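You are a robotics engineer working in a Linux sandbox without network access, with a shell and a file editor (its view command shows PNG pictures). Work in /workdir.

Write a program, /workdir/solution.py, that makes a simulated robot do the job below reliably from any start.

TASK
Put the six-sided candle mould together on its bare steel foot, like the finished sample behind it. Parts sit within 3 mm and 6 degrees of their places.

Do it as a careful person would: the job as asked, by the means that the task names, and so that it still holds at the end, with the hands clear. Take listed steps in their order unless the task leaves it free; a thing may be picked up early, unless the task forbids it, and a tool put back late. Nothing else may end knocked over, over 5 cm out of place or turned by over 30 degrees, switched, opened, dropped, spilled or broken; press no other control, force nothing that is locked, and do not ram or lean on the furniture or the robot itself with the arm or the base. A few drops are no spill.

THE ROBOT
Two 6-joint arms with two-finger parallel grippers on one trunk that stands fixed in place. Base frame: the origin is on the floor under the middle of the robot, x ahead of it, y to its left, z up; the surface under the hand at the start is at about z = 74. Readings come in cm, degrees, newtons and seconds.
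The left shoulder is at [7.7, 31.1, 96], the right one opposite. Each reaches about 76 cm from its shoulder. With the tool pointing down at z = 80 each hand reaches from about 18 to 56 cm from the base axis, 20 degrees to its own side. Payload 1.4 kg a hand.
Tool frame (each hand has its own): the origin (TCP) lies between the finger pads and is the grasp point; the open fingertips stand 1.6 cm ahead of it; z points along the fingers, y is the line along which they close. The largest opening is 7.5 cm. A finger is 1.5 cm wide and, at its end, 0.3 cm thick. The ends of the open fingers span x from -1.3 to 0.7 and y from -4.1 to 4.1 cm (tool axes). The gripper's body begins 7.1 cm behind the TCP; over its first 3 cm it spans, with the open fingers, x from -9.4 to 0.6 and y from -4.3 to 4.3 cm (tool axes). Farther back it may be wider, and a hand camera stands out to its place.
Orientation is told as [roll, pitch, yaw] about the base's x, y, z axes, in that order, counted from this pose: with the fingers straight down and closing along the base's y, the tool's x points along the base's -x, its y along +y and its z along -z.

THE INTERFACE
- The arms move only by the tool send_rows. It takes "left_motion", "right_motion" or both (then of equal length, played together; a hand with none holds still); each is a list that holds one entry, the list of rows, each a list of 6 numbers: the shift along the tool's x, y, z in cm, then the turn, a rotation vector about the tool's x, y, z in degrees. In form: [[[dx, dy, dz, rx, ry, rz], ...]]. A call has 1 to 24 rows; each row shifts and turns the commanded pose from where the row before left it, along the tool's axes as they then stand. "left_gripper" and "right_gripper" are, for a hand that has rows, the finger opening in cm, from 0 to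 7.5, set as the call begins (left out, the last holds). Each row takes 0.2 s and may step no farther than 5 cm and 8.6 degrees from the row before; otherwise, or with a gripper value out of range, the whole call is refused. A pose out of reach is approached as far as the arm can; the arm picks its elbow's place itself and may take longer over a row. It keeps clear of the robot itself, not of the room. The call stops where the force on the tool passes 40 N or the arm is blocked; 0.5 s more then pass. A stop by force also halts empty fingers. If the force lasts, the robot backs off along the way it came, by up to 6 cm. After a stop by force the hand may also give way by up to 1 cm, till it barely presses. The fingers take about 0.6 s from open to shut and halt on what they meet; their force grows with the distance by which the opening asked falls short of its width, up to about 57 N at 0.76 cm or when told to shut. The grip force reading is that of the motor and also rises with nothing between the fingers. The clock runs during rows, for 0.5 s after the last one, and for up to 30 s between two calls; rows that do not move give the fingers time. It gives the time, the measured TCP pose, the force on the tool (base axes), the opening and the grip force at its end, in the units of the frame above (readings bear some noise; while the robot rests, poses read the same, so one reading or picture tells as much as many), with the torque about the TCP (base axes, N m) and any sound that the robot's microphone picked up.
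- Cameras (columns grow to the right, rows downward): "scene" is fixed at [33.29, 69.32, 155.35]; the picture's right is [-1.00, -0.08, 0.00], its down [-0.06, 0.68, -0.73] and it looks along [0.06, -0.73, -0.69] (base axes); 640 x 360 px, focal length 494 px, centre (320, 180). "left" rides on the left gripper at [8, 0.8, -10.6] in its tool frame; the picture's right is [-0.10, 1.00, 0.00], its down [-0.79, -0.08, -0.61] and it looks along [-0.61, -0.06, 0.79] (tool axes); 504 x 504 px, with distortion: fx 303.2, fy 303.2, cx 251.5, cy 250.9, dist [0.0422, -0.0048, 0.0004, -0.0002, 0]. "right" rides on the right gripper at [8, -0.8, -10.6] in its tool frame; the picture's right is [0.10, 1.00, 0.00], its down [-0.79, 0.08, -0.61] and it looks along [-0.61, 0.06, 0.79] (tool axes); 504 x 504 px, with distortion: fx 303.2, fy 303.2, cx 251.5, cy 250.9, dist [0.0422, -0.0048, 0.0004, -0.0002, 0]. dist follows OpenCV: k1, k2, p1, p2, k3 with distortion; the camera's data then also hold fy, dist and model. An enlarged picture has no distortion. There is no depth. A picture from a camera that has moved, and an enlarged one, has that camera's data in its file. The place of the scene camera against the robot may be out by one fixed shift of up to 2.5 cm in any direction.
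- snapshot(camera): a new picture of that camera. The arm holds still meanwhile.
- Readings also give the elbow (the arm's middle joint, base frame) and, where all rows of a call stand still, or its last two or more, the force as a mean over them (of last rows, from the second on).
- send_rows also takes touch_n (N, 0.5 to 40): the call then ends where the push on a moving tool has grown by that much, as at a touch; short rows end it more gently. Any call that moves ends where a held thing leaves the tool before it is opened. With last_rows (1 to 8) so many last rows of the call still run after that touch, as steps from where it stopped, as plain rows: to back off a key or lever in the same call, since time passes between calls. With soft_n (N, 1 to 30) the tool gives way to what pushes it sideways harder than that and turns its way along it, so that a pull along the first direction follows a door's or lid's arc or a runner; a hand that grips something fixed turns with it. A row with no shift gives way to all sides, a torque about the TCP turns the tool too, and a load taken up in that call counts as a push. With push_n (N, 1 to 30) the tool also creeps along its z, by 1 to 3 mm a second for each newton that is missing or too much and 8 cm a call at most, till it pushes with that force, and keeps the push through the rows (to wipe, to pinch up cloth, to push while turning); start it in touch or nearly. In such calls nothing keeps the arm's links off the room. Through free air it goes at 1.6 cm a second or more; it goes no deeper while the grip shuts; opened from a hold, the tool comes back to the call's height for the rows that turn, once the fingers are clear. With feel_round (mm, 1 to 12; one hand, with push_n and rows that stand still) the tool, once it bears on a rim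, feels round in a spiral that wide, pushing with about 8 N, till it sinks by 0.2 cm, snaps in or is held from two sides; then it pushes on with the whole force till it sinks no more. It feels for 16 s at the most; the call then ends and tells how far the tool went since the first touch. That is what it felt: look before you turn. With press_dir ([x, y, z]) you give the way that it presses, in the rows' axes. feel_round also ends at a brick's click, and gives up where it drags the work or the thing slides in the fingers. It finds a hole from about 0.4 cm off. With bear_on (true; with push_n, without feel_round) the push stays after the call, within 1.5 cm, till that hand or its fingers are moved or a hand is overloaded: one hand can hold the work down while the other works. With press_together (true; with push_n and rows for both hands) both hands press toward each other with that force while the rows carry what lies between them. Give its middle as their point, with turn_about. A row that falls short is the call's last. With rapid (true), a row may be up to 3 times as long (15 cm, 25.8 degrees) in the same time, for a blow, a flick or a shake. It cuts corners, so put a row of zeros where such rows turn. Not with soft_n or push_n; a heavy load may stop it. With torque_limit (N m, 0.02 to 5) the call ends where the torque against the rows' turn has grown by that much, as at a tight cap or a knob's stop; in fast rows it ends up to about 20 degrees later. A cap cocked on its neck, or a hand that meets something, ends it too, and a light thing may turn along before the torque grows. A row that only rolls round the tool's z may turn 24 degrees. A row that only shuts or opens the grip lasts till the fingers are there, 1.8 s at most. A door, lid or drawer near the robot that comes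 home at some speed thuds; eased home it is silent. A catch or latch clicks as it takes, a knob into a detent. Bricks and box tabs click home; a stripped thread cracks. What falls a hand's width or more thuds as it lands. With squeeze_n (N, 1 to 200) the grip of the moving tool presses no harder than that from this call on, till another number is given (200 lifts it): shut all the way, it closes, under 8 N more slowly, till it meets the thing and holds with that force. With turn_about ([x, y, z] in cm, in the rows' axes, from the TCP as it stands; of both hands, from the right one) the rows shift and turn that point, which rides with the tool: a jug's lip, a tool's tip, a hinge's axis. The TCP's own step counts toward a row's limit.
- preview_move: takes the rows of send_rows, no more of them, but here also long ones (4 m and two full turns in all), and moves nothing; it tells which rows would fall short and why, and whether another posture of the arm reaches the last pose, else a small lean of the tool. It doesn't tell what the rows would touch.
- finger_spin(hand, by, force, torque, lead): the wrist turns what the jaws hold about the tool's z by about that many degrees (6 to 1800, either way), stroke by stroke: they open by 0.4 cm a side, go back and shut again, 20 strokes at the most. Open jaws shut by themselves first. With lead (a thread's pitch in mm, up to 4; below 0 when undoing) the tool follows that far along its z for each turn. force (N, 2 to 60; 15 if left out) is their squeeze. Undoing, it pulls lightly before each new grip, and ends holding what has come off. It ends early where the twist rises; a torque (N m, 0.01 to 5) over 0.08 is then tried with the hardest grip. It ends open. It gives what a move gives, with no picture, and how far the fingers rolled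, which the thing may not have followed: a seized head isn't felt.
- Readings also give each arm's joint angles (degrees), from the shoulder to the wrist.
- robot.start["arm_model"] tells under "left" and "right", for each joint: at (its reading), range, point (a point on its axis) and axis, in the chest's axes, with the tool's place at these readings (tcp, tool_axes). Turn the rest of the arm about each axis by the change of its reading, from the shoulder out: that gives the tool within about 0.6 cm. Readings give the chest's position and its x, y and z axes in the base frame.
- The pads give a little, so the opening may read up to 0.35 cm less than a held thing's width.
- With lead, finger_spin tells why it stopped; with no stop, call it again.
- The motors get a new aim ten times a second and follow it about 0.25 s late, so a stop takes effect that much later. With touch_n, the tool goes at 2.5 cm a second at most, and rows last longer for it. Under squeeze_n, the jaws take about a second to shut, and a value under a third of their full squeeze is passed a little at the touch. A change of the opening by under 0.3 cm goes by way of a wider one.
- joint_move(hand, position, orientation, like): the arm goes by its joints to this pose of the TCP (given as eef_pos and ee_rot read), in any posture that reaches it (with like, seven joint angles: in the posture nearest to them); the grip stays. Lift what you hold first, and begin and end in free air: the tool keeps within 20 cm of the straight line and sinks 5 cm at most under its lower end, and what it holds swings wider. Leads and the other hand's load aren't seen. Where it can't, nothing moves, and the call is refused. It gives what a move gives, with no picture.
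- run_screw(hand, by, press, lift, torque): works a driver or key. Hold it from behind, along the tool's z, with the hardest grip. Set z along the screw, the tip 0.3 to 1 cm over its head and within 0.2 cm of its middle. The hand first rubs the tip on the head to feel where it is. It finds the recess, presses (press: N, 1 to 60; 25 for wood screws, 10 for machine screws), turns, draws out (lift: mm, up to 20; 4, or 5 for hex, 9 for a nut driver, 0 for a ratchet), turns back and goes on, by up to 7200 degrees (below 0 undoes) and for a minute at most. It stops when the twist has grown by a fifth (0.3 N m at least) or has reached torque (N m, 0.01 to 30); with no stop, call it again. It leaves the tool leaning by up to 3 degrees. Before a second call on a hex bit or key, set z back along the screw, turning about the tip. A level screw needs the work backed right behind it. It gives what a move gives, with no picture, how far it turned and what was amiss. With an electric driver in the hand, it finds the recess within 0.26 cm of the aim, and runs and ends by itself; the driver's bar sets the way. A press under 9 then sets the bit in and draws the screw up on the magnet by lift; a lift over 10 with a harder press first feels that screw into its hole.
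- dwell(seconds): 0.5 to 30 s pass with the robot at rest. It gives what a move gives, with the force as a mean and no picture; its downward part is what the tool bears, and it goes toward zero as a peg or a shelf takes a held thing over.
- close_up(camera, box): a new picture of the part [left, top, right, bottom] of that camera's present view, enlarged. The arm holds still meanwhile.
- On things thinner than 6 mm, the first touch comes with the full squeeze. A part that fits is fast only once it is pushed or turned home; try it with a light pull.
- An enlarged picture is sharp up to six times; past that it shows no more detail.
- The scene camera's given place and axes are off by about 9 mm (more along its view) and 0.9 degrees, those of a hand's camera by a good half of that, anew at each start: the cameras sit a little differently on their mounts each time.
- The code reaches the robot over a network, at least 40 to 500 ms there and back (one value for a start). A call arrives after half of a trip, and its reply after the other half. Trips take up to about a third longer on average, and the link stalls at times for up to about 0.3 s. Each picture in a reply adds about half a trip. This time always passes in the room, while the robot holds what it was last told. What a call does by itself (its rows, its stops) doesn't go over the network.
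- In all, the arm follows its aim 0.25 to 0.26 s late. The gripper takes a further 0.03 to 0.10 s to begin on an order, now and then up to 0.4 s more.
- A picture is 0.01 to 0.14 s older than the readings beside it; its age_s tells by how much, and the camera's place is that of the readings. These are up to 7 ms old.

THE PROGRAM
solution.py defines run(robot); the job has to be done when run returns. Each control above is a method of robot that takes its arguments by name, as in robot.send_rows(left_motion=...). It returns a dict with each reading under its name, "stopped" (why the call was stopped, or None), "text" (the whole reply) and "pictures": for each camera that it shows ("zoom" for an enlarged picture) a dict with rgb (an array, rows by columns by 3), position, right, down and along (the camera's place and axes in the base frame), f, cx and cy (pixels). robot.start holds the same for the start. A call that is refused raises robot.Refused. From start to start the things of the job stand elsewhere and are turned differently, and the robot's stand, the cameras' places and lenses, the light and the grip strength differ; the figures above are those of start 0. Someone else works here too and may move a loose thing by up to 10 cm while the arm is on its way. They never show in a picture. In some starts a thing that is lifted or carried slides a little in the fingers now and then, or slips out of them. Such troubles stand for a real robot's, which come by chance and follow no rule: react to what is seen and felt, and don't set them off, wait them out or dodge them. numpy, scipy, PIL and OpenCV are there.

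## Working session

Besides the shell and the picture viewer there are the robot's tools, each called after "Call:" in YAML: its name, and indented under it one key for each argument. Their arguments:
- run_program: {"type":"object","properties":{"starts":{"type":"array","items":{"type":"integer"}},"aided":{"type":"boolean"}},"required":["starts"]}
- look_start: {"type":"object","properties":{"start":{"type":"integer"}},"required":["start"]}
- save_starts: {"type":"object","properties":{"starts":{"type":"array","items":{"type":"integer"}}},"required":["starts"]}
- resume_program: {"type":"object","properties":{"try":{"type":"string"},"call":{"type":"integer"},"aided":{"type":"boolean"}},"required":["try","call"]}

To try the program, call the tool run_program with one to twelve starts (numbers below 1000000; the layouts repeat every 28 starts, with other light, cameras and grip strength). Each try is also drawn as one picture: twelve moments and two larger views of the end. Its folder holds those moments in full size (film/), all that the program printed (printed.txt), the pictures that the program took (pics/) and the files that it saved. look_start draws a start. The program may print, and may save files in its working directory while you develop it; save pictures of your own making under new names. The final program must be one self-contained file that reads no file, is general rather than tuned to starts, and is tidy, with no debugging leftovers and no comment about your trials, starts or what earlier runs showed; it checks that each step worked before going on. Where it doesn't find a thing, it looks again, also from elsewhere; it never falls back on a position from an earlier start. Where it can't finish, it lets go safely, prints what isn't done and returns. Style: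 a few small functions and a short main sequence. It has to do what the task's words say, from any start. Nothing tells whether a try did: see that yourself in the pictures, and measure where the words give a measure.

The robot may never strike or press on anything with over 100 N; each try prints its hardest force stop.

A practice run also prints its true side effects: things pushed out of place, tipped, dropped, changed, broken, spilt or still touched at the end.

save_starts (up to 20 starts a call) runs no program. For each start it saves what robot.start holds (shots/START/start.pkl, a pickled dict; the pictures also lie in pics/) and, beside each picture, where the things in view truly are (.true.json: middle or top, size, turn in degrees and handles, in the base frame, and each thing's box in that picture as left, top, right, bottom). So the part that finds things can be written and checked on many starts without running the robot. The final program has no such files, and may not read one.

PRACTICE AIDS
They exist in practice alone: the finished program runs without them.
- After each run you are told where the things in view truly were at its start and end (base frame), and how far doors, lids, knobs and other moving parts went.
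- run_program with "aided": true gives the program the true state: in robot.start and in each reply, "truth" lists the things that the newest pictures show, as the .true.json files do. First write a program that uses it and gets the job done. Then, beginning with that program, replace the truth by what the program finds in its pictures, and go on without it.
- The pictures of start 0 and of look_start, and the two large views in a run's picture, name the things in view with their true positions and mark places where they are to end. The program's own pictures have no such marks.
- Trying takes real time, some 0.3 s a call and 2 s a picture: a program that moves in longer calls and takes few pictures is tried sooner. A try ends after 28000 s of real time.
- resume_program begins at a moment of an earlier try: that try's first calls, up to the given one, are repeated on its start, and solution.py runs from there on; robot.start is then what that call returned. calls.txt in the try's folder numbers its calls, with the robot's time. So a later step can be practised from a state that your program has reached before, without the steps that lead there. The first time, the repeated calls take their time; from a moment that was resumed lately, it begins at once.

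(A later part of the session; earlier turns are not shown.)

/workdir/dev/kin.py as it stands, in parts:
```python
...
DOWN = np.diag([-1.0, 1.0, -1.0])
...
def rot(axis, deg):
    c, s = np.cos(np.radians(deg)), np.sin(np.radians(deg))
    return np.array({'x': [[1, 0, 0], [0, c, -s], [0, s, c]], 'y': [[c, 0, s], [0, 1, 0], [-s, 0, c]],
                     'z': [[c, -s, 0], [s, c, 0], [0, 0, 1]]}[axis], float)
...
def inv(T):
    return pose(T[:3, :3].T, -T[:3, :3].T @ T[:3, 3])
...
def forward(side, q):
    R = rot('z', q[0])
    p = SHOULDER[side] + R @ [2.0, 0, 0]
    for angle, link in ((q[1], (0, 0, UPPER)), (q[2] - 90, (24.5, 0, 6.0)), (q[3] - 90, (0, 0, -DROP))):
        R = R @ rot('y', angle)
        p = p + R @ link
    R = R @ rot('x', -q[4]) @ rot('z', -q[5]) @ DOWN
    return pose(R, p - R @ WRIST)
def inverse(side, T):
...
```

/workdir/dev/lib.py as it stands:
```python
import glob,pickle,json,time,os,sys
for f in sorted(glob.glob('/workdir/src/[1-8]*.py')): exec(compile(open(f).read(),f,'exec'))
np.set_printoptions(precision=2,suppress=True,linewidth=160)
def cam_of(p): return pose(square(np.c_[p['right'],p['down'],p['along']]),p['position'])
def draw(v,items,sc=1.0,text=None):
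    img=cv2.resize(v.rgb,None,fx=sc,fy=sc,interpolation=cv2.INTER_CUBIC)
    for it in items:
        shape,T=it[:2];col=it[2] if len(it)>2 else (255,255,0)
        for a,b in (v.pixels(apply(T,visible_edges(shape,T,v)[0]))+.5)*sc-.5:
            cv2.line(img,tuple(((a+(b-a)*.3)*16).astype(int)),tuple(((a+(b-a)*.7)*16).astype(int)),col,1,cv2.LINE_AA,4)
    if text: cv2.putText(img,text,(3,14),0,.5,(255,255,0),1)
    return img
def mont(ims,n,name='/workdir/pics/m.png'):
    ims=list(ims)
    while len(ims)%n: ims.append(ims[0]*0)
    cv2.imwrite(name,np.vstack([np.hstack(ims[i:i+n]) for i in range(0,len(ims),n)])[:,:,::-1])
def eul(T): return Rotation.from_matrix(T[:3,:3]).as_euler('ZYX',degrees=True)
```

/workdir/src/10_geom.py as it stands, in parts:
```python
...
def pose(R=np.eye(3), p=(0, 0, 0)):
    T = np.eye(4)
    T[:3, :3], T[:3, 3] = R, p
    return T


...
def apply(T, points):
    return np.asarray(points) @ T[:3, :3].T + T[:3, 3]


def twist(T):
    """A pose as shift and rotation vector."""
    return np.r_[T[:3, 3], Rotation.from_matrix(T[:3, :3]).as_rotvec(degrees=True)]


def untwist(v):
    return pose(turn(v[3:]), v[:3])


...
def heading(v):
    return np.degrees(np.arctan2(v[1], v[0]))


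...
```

```bash
cd /workdir/dev && python t_foot.py > t_foot.out; grep mount t_foot.out; cat > t_cal.py <<'E'
from lib import *
import kin
from scipy.optimize import least_squares
res=pickle.load(open('foot.pkl','rb'))
def torques(side,q):
    # gravity lever arms by numeric derivative of heights of elbow, wrist, hand
    def h(q):
        T=kin.forward(side,q); 
        e=26.4*np.cos(np.radians(q[1]))
        w=apply(T,kin.WRIST)[2]
        return 1.0*e+0.8*w+1.0*apply(T,[-2,0,-9])[2]
    return np.array([(h(q+np.eye(6)[i]*.01)-h(q))/np.radians(.01) for i in range(6)])/100
for mode in ('off','off+mount','off+mount+sag','off+mount+sag+base'):
  print(mode)
  for (s,n),R in res.items():
    R=[r for r in R if r[2]>.6]
    qs=[kin.inverse(n,r[0]) for r in R]; tq=[torques(n,q) for q in qs]
    def f(x,pr=True):
        o=[]
        for r,q,t in zip(R,qs,tq):
            E,CF,sc,Ft,M,Mt=r
            T=untwist(np.r_[x[18:24]])@kin.forward(n,q+x[:6]+x[12:18]*t)@Mt@untwist(x[6:12])@CF
            o.append(twist(inv(Ft)@T)/[.05,.05,.05,.2,.2,.2])
        o=np.concatenate(o)
        if not pr: return o.reshape(-1,6)*[.05,.05,.05,.2,.2,.2]
        return np.r_[o,x[:6]/3,x[6:12]/(np.array([.1,.1,.15,.3,.3,.3]) if 'mount' in mode else 1e-3),x[12:18]/(3 if 'sag' in mode else 1e-3),x[18:24]/(1 if 'base' in mode else np.array([.04,.04,.02,1e-3,1e-3,1e-3]))]
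    r=least_squares(f,np.zeros(24),x_scale='jac')
    e=f(r.x,False)
    print(s,n,'rms',np.sqrt((e**2).mean(0)),'off',r.x[:6],'mnt',r.x[6:12],*(['sag',r.x[13:17]] if 'sag' in mode else []),*(['b',r.x[18:]] if 'base' in mode else []))
E
python t_cal.py
```

```text
0 left mount 0.62 [ 0.4   1.04 -0.73 -0.07 -0.13  0.02] [  8.11   0.72 -10.56 -28.44 -31.48  91.77]
0 right mount 0.85 [ 0.41 -0.34 -0.39  0.02 -0.16 -0.36] [  7.96  -0.81 -10.62 -30.5  -27.78  81.1 ]
4 left mount 0.98 [ 0.19 -0.11  0.96  0.12  0.14  0.48] [  7.98   0.87 -10.63 -28.39 -31.34  91.82]
4 right mount 0.99 [ 0.01  0.07 -0.84  0.1  -0.06 -0.11] [  8.01  -0.75 -10.64 -30.53 -27.73  81.12]
6 left mount 0.96 [ 0.32 -0.01  0.52 -0.09 -0.01 -0.05] [  7.96   0.66 -10.6  -28.5  -31.46  91.84]
6 right mount 0.97 [0.59 0.4  0.35 0.02 0.13 0.4 ] [  7.97  -0.79 -10.63 -30.63 -27.73  80.99]
9 left mount 0.98 [0.04 0.14 0.49 0.1  0.03 0.2 ] [  8.04   0.74 -10.6  -28.33 -31.41  91.84]
9 right mount 0.99 [ 0.02  0.25 -0.83 -0.1   0.05  0.13] [  7.95  -0.8  -10.63 -30.61 -27.65  81.14]
11 left mount 0.98 [0.35 0.01 0.37 0.12 0.09 0.24] [  8.04   0.64 -10.6  -28.51 -31.41  91.72]
11 right mount 0.98 [ 0.01  0.1   0.51  0.11  0.06 -0.03] [  7.94  -0.81 -10.64 -30.56 -27.65  80.96]
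18 left mount 0.98 [ 0.03  0.39 -0.42  0.13  0.12  0.35] [  8.1    0.75 -10.64 -28.4  -31.43  91.72]
18 right mount 0.92 [-0.1   0.41  0.32  0.16  0.11  0.01] [  7.98  -0.77 -10.63 -30.54 -27.64  81.14]
off
0 left rms [0.27 0.51 0.18 0.22 0.34 0.26] off [-1.14  2.02 -0.75 -0.24 -1.64  0.51] mnt [-0.  0.  0. -0. -0. -0.]
0 right rms [0.03 0.1  0.07 0.21 0.18 0.21] off [-1.24  1.4  -1.7   2.76 -2.17 -1.4 ] mnt [ 0.  0. -0. -0.  0.  0.]
4 left rms [0.11 0.15 0.07 0.11 0.39 0.13] off [ 0.34  0.6  -0.63  0.89  0.36  3.97] mnt [-0. -0. -0.  0. -0. -0.]
4 right rms [0.2  0.16 0.1  0.19 0.4  0.17] off [ 0.08  0.17 -0.13  0.87  0.94  0.83] mnt [ 0. -0. -0.  0.  0.  0.]
6 left rms [0.24 0.11 0.15 0.77 0.29 0.28] off [-1.    0.55 -1.9  -0.85 -1.24 -1.5 ] mnt [-0. -0. -0. -0. -0. -0.]
6 right rms [0.16 0.09 0.05 0.18 0.17 0.13] off [ 0.44  0.4  -0.65  1.27  1.71  1.51] mnt [ 0. -0. -0.  0.  0.  0.]
9 left rms [0.25 0.08 0.09 0.17 0.36 0.15] off [-0.03 -0.05  0.18  0.64 -0.4  -3.09] mnt [-0. -0. -0.  0. -0. -0.]
9 right rms [0.18 0.1  0.16 0.2  0.17 0.15] off [ 0.58 -0.58  0.52 -1.3   0.01 -1.78] mnt [ 0. -0. -0.  0.  0.  0.]
11 left rms [0.32 0.19 0.22 0.43 0.28 0.21] off [-0.47 -1.67  2.16 -3.43  0.94 -2.12] mnt [-0. -0. -0.  0. -0. -0.]
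11 right rms [0.19 0.13 0.11 0.68 0.4  0.37] off [-1.01  1.15 -0.79  3.49 -1.18 -1.44] mnt [ 0.  0. -0.  0.  0.  0.]
18 left rms [0.29 0.18 0.1  0.2  0.36 0.15] off [-0.37 -0.16  0.16 -0.84 -0.4   1.79] mnt [-0. -0. -0.  0. -0. -0.]
18 right rms [0.11 0.11 0.07 0.21 0.32 0.12] off [-0.39  0.39 -0.36  1.37 -0.27  1.31] mnt [ 0. -0. -0.  0.  0.  0.]
off+mount
0 left rms [0.03 0.06 0.06 0.16 0.21 0.08] off [-0.39  0.72  0.01  0.14 -1.53  0.9 ] mnt [-0.23  0.09  1.15  0.15 -0.69  0.03]
0 right rms [0.03 0.06 0.07 0.18 0.13 0.12] off [-1.24  1.38 -1.11  2.31 -1.91 -1.57] mnt [-0.08  0.2  -0.12 -0.09  0.25  0.36]
4 left rms [0.06 0.04 0.07 0.09 0.19 0.11] off [ 0.13  0.69 -0.55  0.58  0.28  3.78] mnt [ 0.06  0.08 -0.2   0.32 -0.   -0.08]
4 right rms [0.06 0.07 0.09 0.08 0.21 0.16] off [0.02 0.19 0.27 0.22 0.95 0.86] mnt [ 0.03  0.17 -0.29  0.41  0.12  0.02]
6 left rms [0.12 0.06 0.05 0.29 0.31 0.2 ] off [-0.64  0.56 -1.08 -1.48 -1.11 -1.86] mnt [-0.34 -0.28 -0.83 -0.81 -0.28  0.58]
6 right rms [0.08 0.04 0.03 0.1  0.07 0.14] off [ 0.6   0.62 -0.61  0.87  1.86  1.58] mnt [-0.06  0.1  -0.3   0.23  0.05  0.2 ]
9 left rms [0.05 0.06 0.06 0.15 0.16 0.11] off [ 0.03  0.27 -0.25  0.73 -0.59 -2.97] mnt [ 0.01 -0.05 -0.31  0.22 -0.24 -0.26]
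9 right rms [0.07 0.05 0.09 0.22 0.27 0.13] off [ 0.44  0.26 -0.25 -1.14 -0.01 -1.69] mnt [ 0.08 -0.11 -0.53 -0.25  0.12 -0.12]
11 left rms [0.1  0.08 0.15 0.39 0.36 0.15] off [-0.42 -0.82  1.13 -3.06  0.92 -2.41] mnt [-0.19 -0.25 -0.7  -0.18 -0.07  0.36]
11 right rms [0.08 0.09 0.1  0.27 0.14 0.21] off [-0.92  1.42 -1.08  3.29 -0.61 -1.72] mnt [-0.19  0.31 -0.02  0.67  0.51  0.8 ]
18 left rms [0.08 0.05 0.06 0.16 0.2  0.14] off [-0.39  0.12  0.24 -1.33 -0.52  1.61] mnt [-0.08  0.05 -0.57  0.24 -0.12  0.11]
18 right rms [0.04 0.07 0.07 0.14 0.15 0.11] off [-0.36  0.25  0.37  0.55 -0.02  1.27] mnt [-0.04  0.22 -0.21  0.33  0.2   0.25]
off+mount+sag
0 left rms [0.03 0.05 0.05 0.18 0.25 0.08] off [-0.4   1.58 -1.56  0.51 -1.57  0.92] mnt [-0.21  0.09  1.06  0.02 -0.71 -0.02] sag [ 0.54 -2.21  3.2   1.4 ]
0 right rms [0.05 0.04 0.04 0.12 0.07 0.13] off [-1.21  0.66 -2.46  2.4  -1.93 -1.54] mnt [-0.08  0.11  0.11  0.14  0.2   0.3 ] sag [-0.3  -3.03 -0.23 -3.54]
4 left rms [0.05 0.04 0.04 0.13 0.16 0.11] off [ 0.15  0.46 -2.72  0.97  0.3   3.77] mnt [ 0.03  0.   -0.06  0.42 -0.   -0.03] sag [-0.28 -3.69  0.79  2.55]
4 right rms [0.06 0.06 0.07 0.09 0.17 0.17] off [-0.   -0.26 -1.64  0.52  0.9   0.86] mnt [ 0.05  0.09 -0.16  0.52  0.1  -0.06] sag [-0.47 -3.42 -0.06  1.63]
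6 left rms [0.11 0.07 0.03 0.24 0.15 0.17] off [-0.63 -2.79  3.25 -3.12 -0.97 -1.89] mnt [-0.36 -0.28 -0.51 -0.33 -0.17  0.7 ] sag [-1.52  3.16 -4.08  1.58]
6 right rms [0.08 0.04 0.03 0.07 0.06 0.14] off [ 0.58  0.58 -1.49  1.05  1.83  1.57] mnt [-0.05  0.06 -0.24  0.25  0.04  0.18] sag [-0.   -1.5   0.59 -3.38]
9 left rms [0.05 0.04 0.04 0.11 0.08 0.11] off [ 0.02 -1.25  0.6   0.37 -0.58 -2.99] mnt [ 0.01 -0.02 -0.16  0.45 -0.22 -0.23] sag [-0.99  0.04  0.43 -1.67]
9 right rms [0.06 0.06 0.04 0.23 0.17 0.12] off [ 0.53 -2.14  0.87 -1.62  0.08 -1.66] mnt [ 0.06 -0.12 -0.22  0.2   0.12 -0.07] sag [-1.45 -0.25 -0.26 -2.  ]
11 left rms [0.07 0.04 0.05 0.32 0.21 0.15] off [-0.47 -5.11  4.62 -4.24  0.91 -2.44] mnt [-0.18 -0.14 -0.37  0.44 -0.01  0.38] sag [-2.8   1.85  2.54 -1.88]
11 right rms [0.09 0.07 0.04 0.27 0.14 0.21] off [-1.07  3.24 -4.77  4.12 -0.93 -1.76] mnt [-0.12  0.2  -0.08  0.38  0.34  0.5 ] sag [ 1.07 -4.43 -1.28 -3.72]
18 left rms [0.08 0.04 0.04 0.09 0.1  0.13] off [-0.37 -1.33  0.11 -1.5  -0.45  1.58] mnt [-0.1  -0.   -0.34  0.53 -0.09  0.19] sag [-0.81 -1.57  0.14 -1.83]
18 right rms [0.05 0.04 0.05 0.06 0.1  0.12] off [-0.31  0.14 -2.14  1.07  0.02  1.3 ] mnt [-0.04  0.07  0.01  0.48  0.2   0.26] sag [-0.01 -4.03  0.37 -1.54]
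off+mount+sag+base
0 left rms [0.03 0.04 0.03 0.22 0.2  0.08] off [-0.31 -2.37  0.18  1.17 -1.32  0.98] mnt [-0.19  0.14  0.84 -0.12 -0.77 -0.14] sag [-0.75 -1.67  4.21  0.75] b [-0.07  0.77 -1.16  0.83  0.54  0.07]
0 right rms [0.04 0.04 0.03 0.1  0.09 0.09] off [-0.86 -0.29 -1.53  2.24 -2.29 -0.95] mnt [0.   0.   0.05 0.14 0.15 0.09] sag [-0.61 -2.43  0.09 -0.82] b [ 0.57 -1.   -0.15 -0.38 -0.01  0.1 ]
4 left rms [0.04 0.03 0.03 0.08 0.1  0.08] off [ 0.44 -0.05 -1.4   0.63  0.61  3.91] mnt [ 0.09 -0.06 -0.09  0.29 -0.07 -0.22] sag [-0.32 -2.38  0.47  0.84] b [ 0.33  0.66 -0.16  0.54 -0.2  -0.05]
4 right rms [0.04 0.05 0.04 0.07 0.07 0.11] off [ 0.02 -0.32 -0.67  0.04  0.34  1.16] mnt [ 0.01 -0.05 -0.11  0.46  0.14  0.11] sag [-0.24 -2.43 -0.07  0.76] b [ 0.66 -1.63 -0.07 -0.86 -0.33  0.17]
6 left rms [0.06 0.05 0.02 0.1  0.04 0.08] off [-0.21  1.18 -0.92 -3.19 -0.7  -1.28] mnt [-0.06  0.03 -0.04 -0.02 -0.34 -0.13] sag [-0.09 -0.32 -1.81 -1.43] b [-0.2   0.96  0.05  0.44 -0.85  0.18]
6 right rms [0.07 0.04 0.02 0.06 0.06 0.11] off [ 0.91  0.27 -1.12  0.76  1.5   2.04] mnt [ 0.   -0.01 -0.21  0.24 -0.    0.03] sag [-0.13 -1.12 -0.68 -2.26] b [ 0.02 -1.12  0.03 -0.43  0.12 -0.  ]
9 left rms [0.05 0.04 0.03 0.11 0.07 0.1 ] off [-0.09 -0.61  0.    0.34 -0.46 -3.29] mnt [-0.02 -0.03 -0.11  0.52 -0.18 -0.14] sag [-0.79 -0.55  0.69 -0.32] b [ 0.34  0.32  0.08 -0.03 -0.22 -0.15]
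9 right rms [0.06 0.05 0.03 0.08 0.06 0.09] off [ 0.21  0.54 -1.59 -1.67 -0.11 -1.95] mnt [ 0.01 -0.02 -0.14  0.22  0.14  0.05] sag [-0.31 -2.28 -0.46 -1.77] b [-0.06 -0.22  0.12 -0.03 -0.45 -0.03]
11 left rms [0.05 0.03 0.02 0.13 0.11 0.11] off [-0.19  0.38 -0.43 -4.05  1.15 -1.92] mnt [-0.06 -0.01 -0.12  0.43 -0.16  0.  ] sag [-0.38 -1.42  0.94 -1.24] b [-0.45  0.81  0.29  0.16 -0.6   0.3 ]
11 right rms [0.05 0.06 0.03 0.09 0.08 0.11] off [-0.09 -0.07 -2.85  4.21 -1.3  -0.63] mnt [ 0.01  0.01 -0.08  0.44  0.19  0.12] sag [-0.17 -3.66 -0.23 -2.28] b [ 0.42 -1.41 -0.35 -0.53  0.53  0.06]
18 left rms [0.07 0.04 0.03 0.08 0.07 0.11] off [-0.44 -0.98 -0.11 -1.7  -0.18  1.57] mnt [-0.04 -0.03 -0.28  0.45 -0.12  0.02] sag [-0.51 -1.69  0.14 -1.82] b [-0.12  1.05 -0.03  0.59  0.    0.12]
18 right rms [0.04 0.03 0.02 0.07 0.1  0.08] off [-0.1  -0.71 -0.16  0.27 -0.45  1.93] mnt [ 0.03 -0.03 -0.01  0.47  0.19  0.1 ] sag [-0.42 -2.45  0.15  0.43] b [ 0.64 -1.3   0.11 -0.52 -0.14  0.19]
```

View /workdir/pics/m.png

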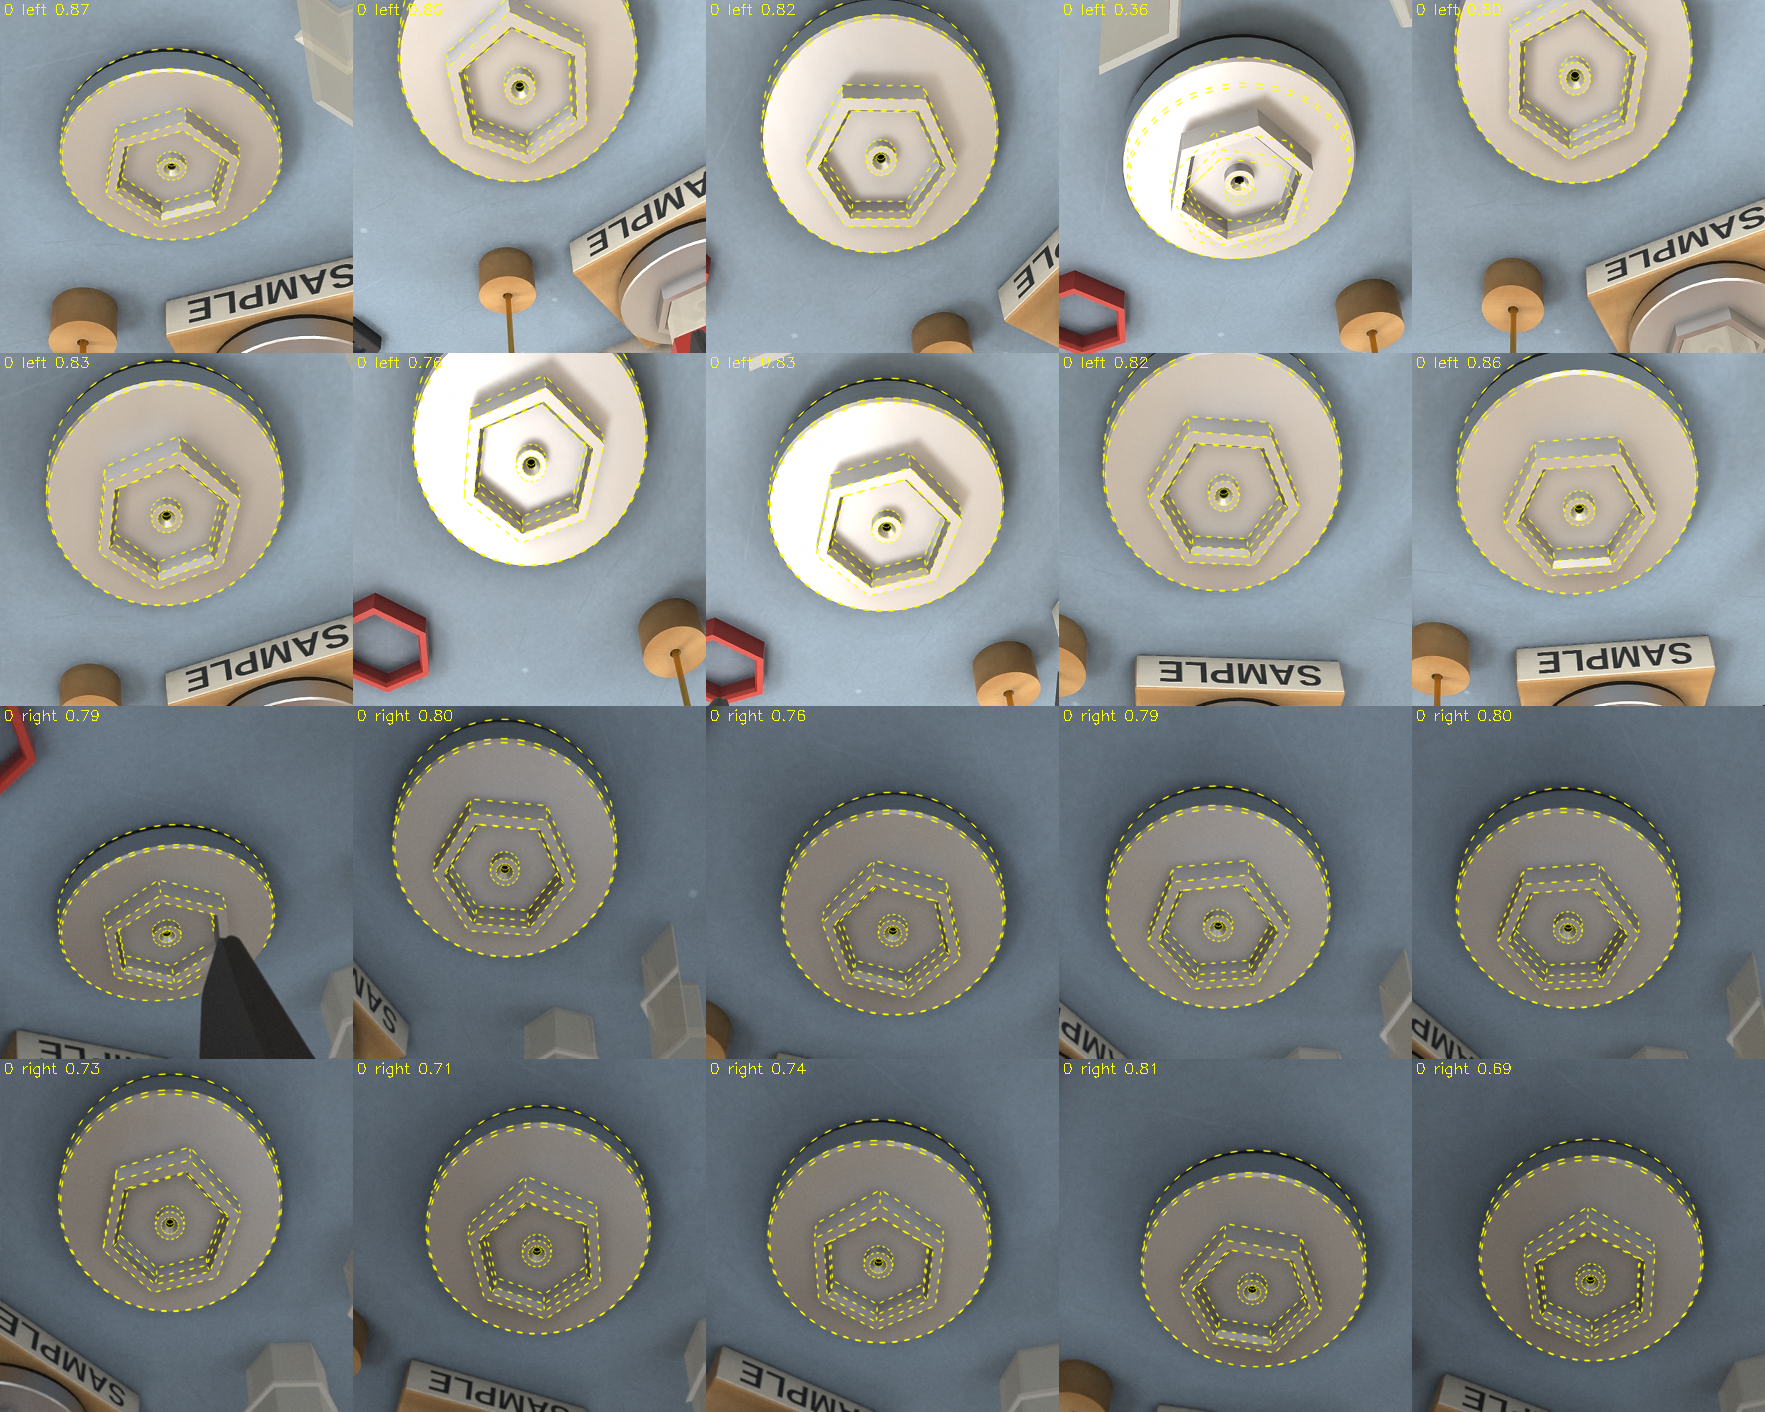

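```bash
cd /workdir/dev && cat ../lay.py; cat > layouts.py <<'E'
from lib import *
def layout(s):
    seen={}
    for f in glob.glob(f'/workdir/shots/{s}/pics/*.true.json'):
        d=json.load(open(f)); d=d['things'] if isinstance(d,dict) and 'things' in d else d
        for t in d:
            c=t.get('centre') or t.get('middle'); seen[(t['name'],tuple(np.round(c,0)))]=t
    return list(seen.values())
def poses(truth):
    out={}
    for t in truth:
        c=t.get('centre');n=t['name']
        R=rot('z',t.get('yaw',0))
        if 'half' in n: out['half1' if 'half0' in out else 'half0']=pose(R,np.r_[c[:2],t['foot_top_z'][0]]-R@[0,1.3,0])
        for k in ('foot','collar','cap','wick pin','sample','block','dome'):
            if k in n: out[k.split()[-1]]=pose(R,np.r_[c[:2],t['foot_top_z'][0]])
    return out
if __name__=='__main__':
    print(open(glob.glob('/workdir/shots/0/pics/*.true.json')[0]).read()[:600])
    for s in range(28): print(s,list(poses(layout(s))))
E
python layouts.py
```

```text
import json,pickle,numpy as np
for s in range(28):
    th={}
    allt=[]
    for c in ['scene','left','right']:
        for t in json.load(open(f'shots/{s}/pics/000_{c}.true.json'))['things']:
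            k=(t['name'],tuple(t['centre']))
            th[k]=t
    d=pickle.load(open(f'shots/{s}/start.pkl','rb'))
    o=f'{s:2d} '
    for n in ['mould foot','clear mould half','red collar','black centring cap','brass wick pin','finished sample','glass dome']:
        for k,t in th.items():
            if k[0]==n: o+=f"{n.split()[-1]}({t['centre'][0]},{t['centre'][1]},{t['centre'][2]},{t['yaw']:.0f}) "
    print(o)
    print('     cam',d['pictures']['scene']['position'],d['pictures']['scene']['f'],d['left_eef_pos'],d['right_eef_pos'],d['chest position'], sorted(set(k[0] for k in th)-{'mould foot','clear mould half','red collar','black centring cap','brass wick pin','finished sample','pin block','glass dome','long amber wall','short amber wall','wall rest','green stem holder'}))
{"time_s": 0.0, "things": [{"name": "brass wick pin", "centre": [60.6, -5.2, 80.7], "size": [0.4, 0.4, 12.5], "yaw": -117.0, "tilt": 2, "foot_top_z": [74.5, 87.0], "box": [217, 167, 225, 203]}, {"name": "clear mould half", "centre": [44.6, 14.8, 78.2], "size": [6.0, 2.6, 8.5], "yaw": -85.0, "tilt": 0, "foot_top_z": [74.0, 82.5], "box": [274, 250, 290, 299]}, {"name": "clear mould half", "centre": [51.6, 16.7, 78.2], "size": [6.0, 2.6, 8.5], "yaw": 137.0, "tilt": 0, "foot_top_z": [74.0, 82.5], "box": [226, 260, 254, 306]}, {"name": "red collar", "centre": [42.7, -8.9, 74.7], "size": [6.6, 5.7, 
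0 ['pin', 'half0', 'half1', 'collar', 'cap', 'dome', 'foot', 'block', 'sample']
1 ['pin', 'half0', 'half1', 'collar', 'cap', 'block', 'foot', 'dome']
2 ['pin', 'half0', 'half1', 'collar', 'cap', 'block', 'foot', 'dome']
3 ['pin', 'half0', 'half1', 'collar', 'cap', 'dome', 'foot', 'block', 'sample']
4 ['pin', 'half0', 'half1', 'collar', 'cap', 'foot', 'dome', 'block', 'sample']
5 ['pin', 'half0', 'half1', 'collar', 'cap', 'block', 'foot', 'dome', 'sample']
6 ['pin', 'half0', 'half1', 'collar', 'cap', 'foot', 'block', 'dome']
7 ['pin', 'half0', 'half1', 'collar', 'cap', 'dome', 'foot', 'block', 'sample']
8 ['pin', 'half0', 'half1', 'collar', 'cap', 'block', 'foot', 'dome', 'sample']
9 ['pin', 'half0', 'half1', 'collar', 'cap', 'foot', 'sample', 'dome', 'block']
10 ['pin', 'half0', 'half1', 'collar', 'cap', 'block', 'foot', 'dome']
11 ['pin', 'half0', 'half1', 'collar', 'cap', 'block', 'foot', 'dome', 'sample']
12 ['pin', 'half0', 'half1', 'collar', 'cap', 'foot', 'block']
13 ['pin', 'half0', 'half1', 'collar', 'cap', 'dome', 'foot', 'sample']
14 ['pin', 'half0', 'half1', 'collar', 'cap', 'foot', 'dome', 'block', 'sample']
15 ['pin', 'half0', 'half1', 'collar', 'cap', 'dome', 'foot', 'block', 'sample']
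16 ['pin', 'half0', 'half1', 'collar', 'cap', 'block', 'foot', 'dome', 'sample']
17 ['pin', 'half0', 'half1', 'collar', 'cap', 'dome', 'foot']
18 ['pin', 'half0', 'half1', 'collar', 'cap', 'block', 'dome', 'foot', 'sample']
19 ['pin', 'half0', 'half1', 'collar', 'cap', 'block', 'foot', 'dome', 'sample']
20 ['pin', 'half0', 'half1', 'collar', 'cap', 'dome', 'foot', 'block', 'sample']
21 ['pin', 'half0', 'half1', 'collar', 'cap', 'dome', 'foot', 'sample', 'block']
22 ['pin', 'half0', 'half1', 'collar', 'cap', 'dome', 'foot', 'block', 'sample']
23 ['pin', 'half0', 'half1', 'collar', 'cap', 'dome', 'foot', 'sample', 'block']
24 ['pin', 'half0', 'half1', 'collar', 'cap', 'foot', 'block', 'sample', 'dome']
25 ['pin', 'half0', 'half1', 'collar', 'cap', 'block', 'foot', 'dome', 'sample']
26 ['pin', 'half0', 'half1', 'collar', 'cap', 'dome', 'foot', 'block']
27 ['pin', 'half0', 'half1', 'collar', 'cap', 'foot', 'dome', 'block', 'sample']
```

```bash
cd /workdir && cat > src/40_kin.py <<'E'


# ---------------------------------------------------------------- kinematics (joint angles in degrees)

SHOULDER = {'left': np.array([6.0, 30.0, 96.0]), 'right': np.array([6.0, -30.0, 96.0])}
UPPER_ARM, FOREARM, WRIST_DROP = 26.4, np.array([24.5, 0, 6.0]), 7.4
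WRIST = np.array([-4.4, 0.0, -16.63])
LOWEST = np.array([-140.0, -88, 20, -88, -88, -118])
HIGHEST = np.array([140.0, 118, 175, 88, 88, 118])


def tool_pose(yaw, pitch, place):
    """Fingers down, leaning forward by pitch, the whole turned by yaw."""
    return pose(rot('z', yaw) @ rot('y', -pitch) @ DOWN, place)


def forward(side, q):
    R = rot('z', q[0])
    p = SHOULDER[side] + R @ [2.0, 0, 0]
    for angle, link in ((q[1], (0, 0, UPPER_ARM)), (q[2] - 90, FOREARM), (q[3] - 90, (0, 0, -WRIST_DROP))):
        R = R @ rot('y', angle)
        p = p + R @ link
    R = R @ rot('x', -q[4]) @ rot('z', -q[5]) @ DOWN
    return pose(R, p - R @ WRIST)


def inverse(side, T):
    """The joint angles for a tool pose; the elbow comes out straight where the pose is too far."""
    w = apply(T, WRIST) - SHOULDER[side]
    M = rot('z', -heading(w)) @ T[:3, :3] @ DOWN
    pitch, fore = np.arctan2(M[0, 2], M[2, 2]), np.linalg.norm(FOREARM)
    r, h = np.hypot(w[0], w[1]) - 2.0 + WRIST_DROP * np.sin(pitch), w[2] + WRIST_DROP * np.cos(pitch)
    bend = np.arccos(np.clip((r * r + h * h - UPPER_ARM ** 2 - fore ** 2) / (2 * UPPER_ARM * fore), -1, 1))
    q2 = np.arctan2(r, h) - np.arctan2(fore * np.sin(bend), UPPER_ARM + fore * np.cos(bend))
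    q3 = bend + np.arctan2(FOREARM[2], FOREARM[0])
    q5, q6 = np.arcsin(np.clip(M[1, 2], -1, 1)), -np.arctan2(M[1, 0], M[1, 1])
    return np.r_[heading(w), np.degrees([q2, q3, pitch - q2 - q3 + np.pi, q5, q6])]


def margin(q):
    """How many degrees the joints keep from their limits."""
    return min((q - LOWEST).min(), (HIGHEST - q).min())
E
cd dev && cat > t_cal2.py <<'E'
from lib import *
from scipy.optimize import least_squares
res=pickle.load(open('foot.pkl','rb'))
for K in (1,2,3):
  print('K',K)
  for s in (4,6,9,11,18):
    D={n:[r for r in res[(s,n)] if r[2]>.6] for n in ('left','right')}
    def seen(n,r,d): 
        T=forward(n,inverse(n,r[0])+d)@r[5]@r[1]
        return T
    def f(x):
        F=pose(rot('z',x[14]),(x[12],x[13],74))
        o=[twist(inv(F)@seen(n,r,x[6*i:6*i+6]))/[.25,.25,.2,.4,.4,.3] for i,n in enumerate(D) for r in D[n][:K]]
        return np.r_[np.concatenate(o),x[:12]/np.tile([.6,.7,.7,2,1.3,2.2],2)]
    Ft=D['left'][0][3]
    x=least_squares(f,np.r_[np.zeros(12),Ft[:2,3],-90]).x
    F=pose(rot('z',x[14]),(x[12],x[13],74))
    for i,n in enumerate(D):
        e=np.array([twist(inv(F)@seen(n,r,x[6*i:6*i+6])) for r in D[n][K:]])
        print(s,n,'foot err',x[12:]-np.r_[Ft[:2,3],-90],'max',np.abs(e).max(0))
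E
python t_cal2.py
```

```text
K 1
4 left foot err [-0.07  0.32  1.45] max [0.68 0.96 0.33 1.22 0.79 0.24]
4 right foot err [-0.07  0.32  1.45] max [0.37 0.39 0.21 0.59 1.22 0.38]
6 left foot err [ 0.72 -0.41 -1.31] max [0.39 0.98 0.58 0.64 0.33 0.31]
6 right foot err [ 0.72 -0.41 -1.31] max [0.27 0.24 0.06 0.59 0.7  0.19]
9 left foot err [ 0.51 -0.58 -1.06] max [0.49 0.31 0.22 1.03 1.   0.46]
9 right foot err [ 0.51 -0.58 -1.06] max [0.77 0.33 0.49 0.62 0.49 0.19]
11 left foot err [ 0.01 -0.68 -3.15] max [0.77 1.2  0.63 0.68 0.8  0.52]
11 right foot err [ 0.01 -0.68 -3.15] max [1.07 1.29 0.1  1.   0.88 0.36]
18 left foot err [0.17 0.27 0.15] max [0.82 0.34 0.39 0.51 0.84 0.34]
18 right foot err [0.17 0.27 0.15] max [0.26 0.21 0.12 0.7  0.87 0.38]
K 2
4 left foot err [-0.02  0.08  0.12] max [0.18 0.41 0.12 0.24 0.59 0.22]
4 right foot err [-0.02  0.08  0.12] max [0.48 0.4  0.14 0.38 0.94 0.31]
6 left foot err [ 0.72 -0.68 -1.07] max [0.36 0.45 0.28 0.21 0.33 0.14]
6 right foot err [ 0.72 -0.68 -1.07] max [0.28 0.25 0.05 0.48 0.47 0.18]
9 left foot err [ 0.64 -0.05  0.1 ] max [0.52 0.11 0.13 0.47 0.76 0.3 ]
9 right foot err [ 0.64 -0.05  0.1 ] max [0.24 0.26 0.22 0.23 0.21 0.27]
11 left foot err [ 0.2  -0.71 -1.84] max [0.62 0.4  0.4  0.54 0.7  0.29]
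11 right foot err [ 0.2  -0.71 -1.84] max [0.35 0.21 0.15 0.91 0.58 0.32]
18 left foot err [ 0.29 -0.17 -0.43] max [0.49 0.28 0.16 0.26 0.8  0.24]
18 right foot err [ 0.29 -0.17 -0.43] max [0.26 0.34 0.13 0.57 0.61 0.31]
K 3
4 left foot err [-0.01  0.16  0.18] max [0.2  0.38 0.14 0.29 0.46 0.18]
4 right foot err [-0.01  0.16  0.18] max [0.36 0.34 0.18 0.24 0.75 0.39]
6 left foot err [ 0.71 -0.86 -1.19] max [0.35 0.31 0.21 0.2  0.24 0.14]
6 right foot err [ 0.71 -0.86 -1.19] max [0.33 0.27 0.05 0.4  0.42 0.21]
9 left foot err [0.58 0.05 0.27] max [0.45 0.17 0.1  0.4  0.55 0.26]
9 right foot err [0.58 0.05 0.27] max [0.34 0.26 0.17 0.22 0.27 0.28]
11 left foot err [ 0.2  -0.92 -2.11] max [0.52 0.33 0.33 0.49 0.58 0.26]
11 right foot err [ 0.2  -0.92 -2.11] max [0.23 0.18 0.15 0.74 0.74 0.3 ]
18 left foot err [ 0.25 -0.24 -0.53] max [0.42 0.28 0.16 0.29 0.64 0.19]
18 right foot err [ 0.25 -0.24 -0.53] max [0.21 0.37 0.13 0.49 0.49 0.25]
```

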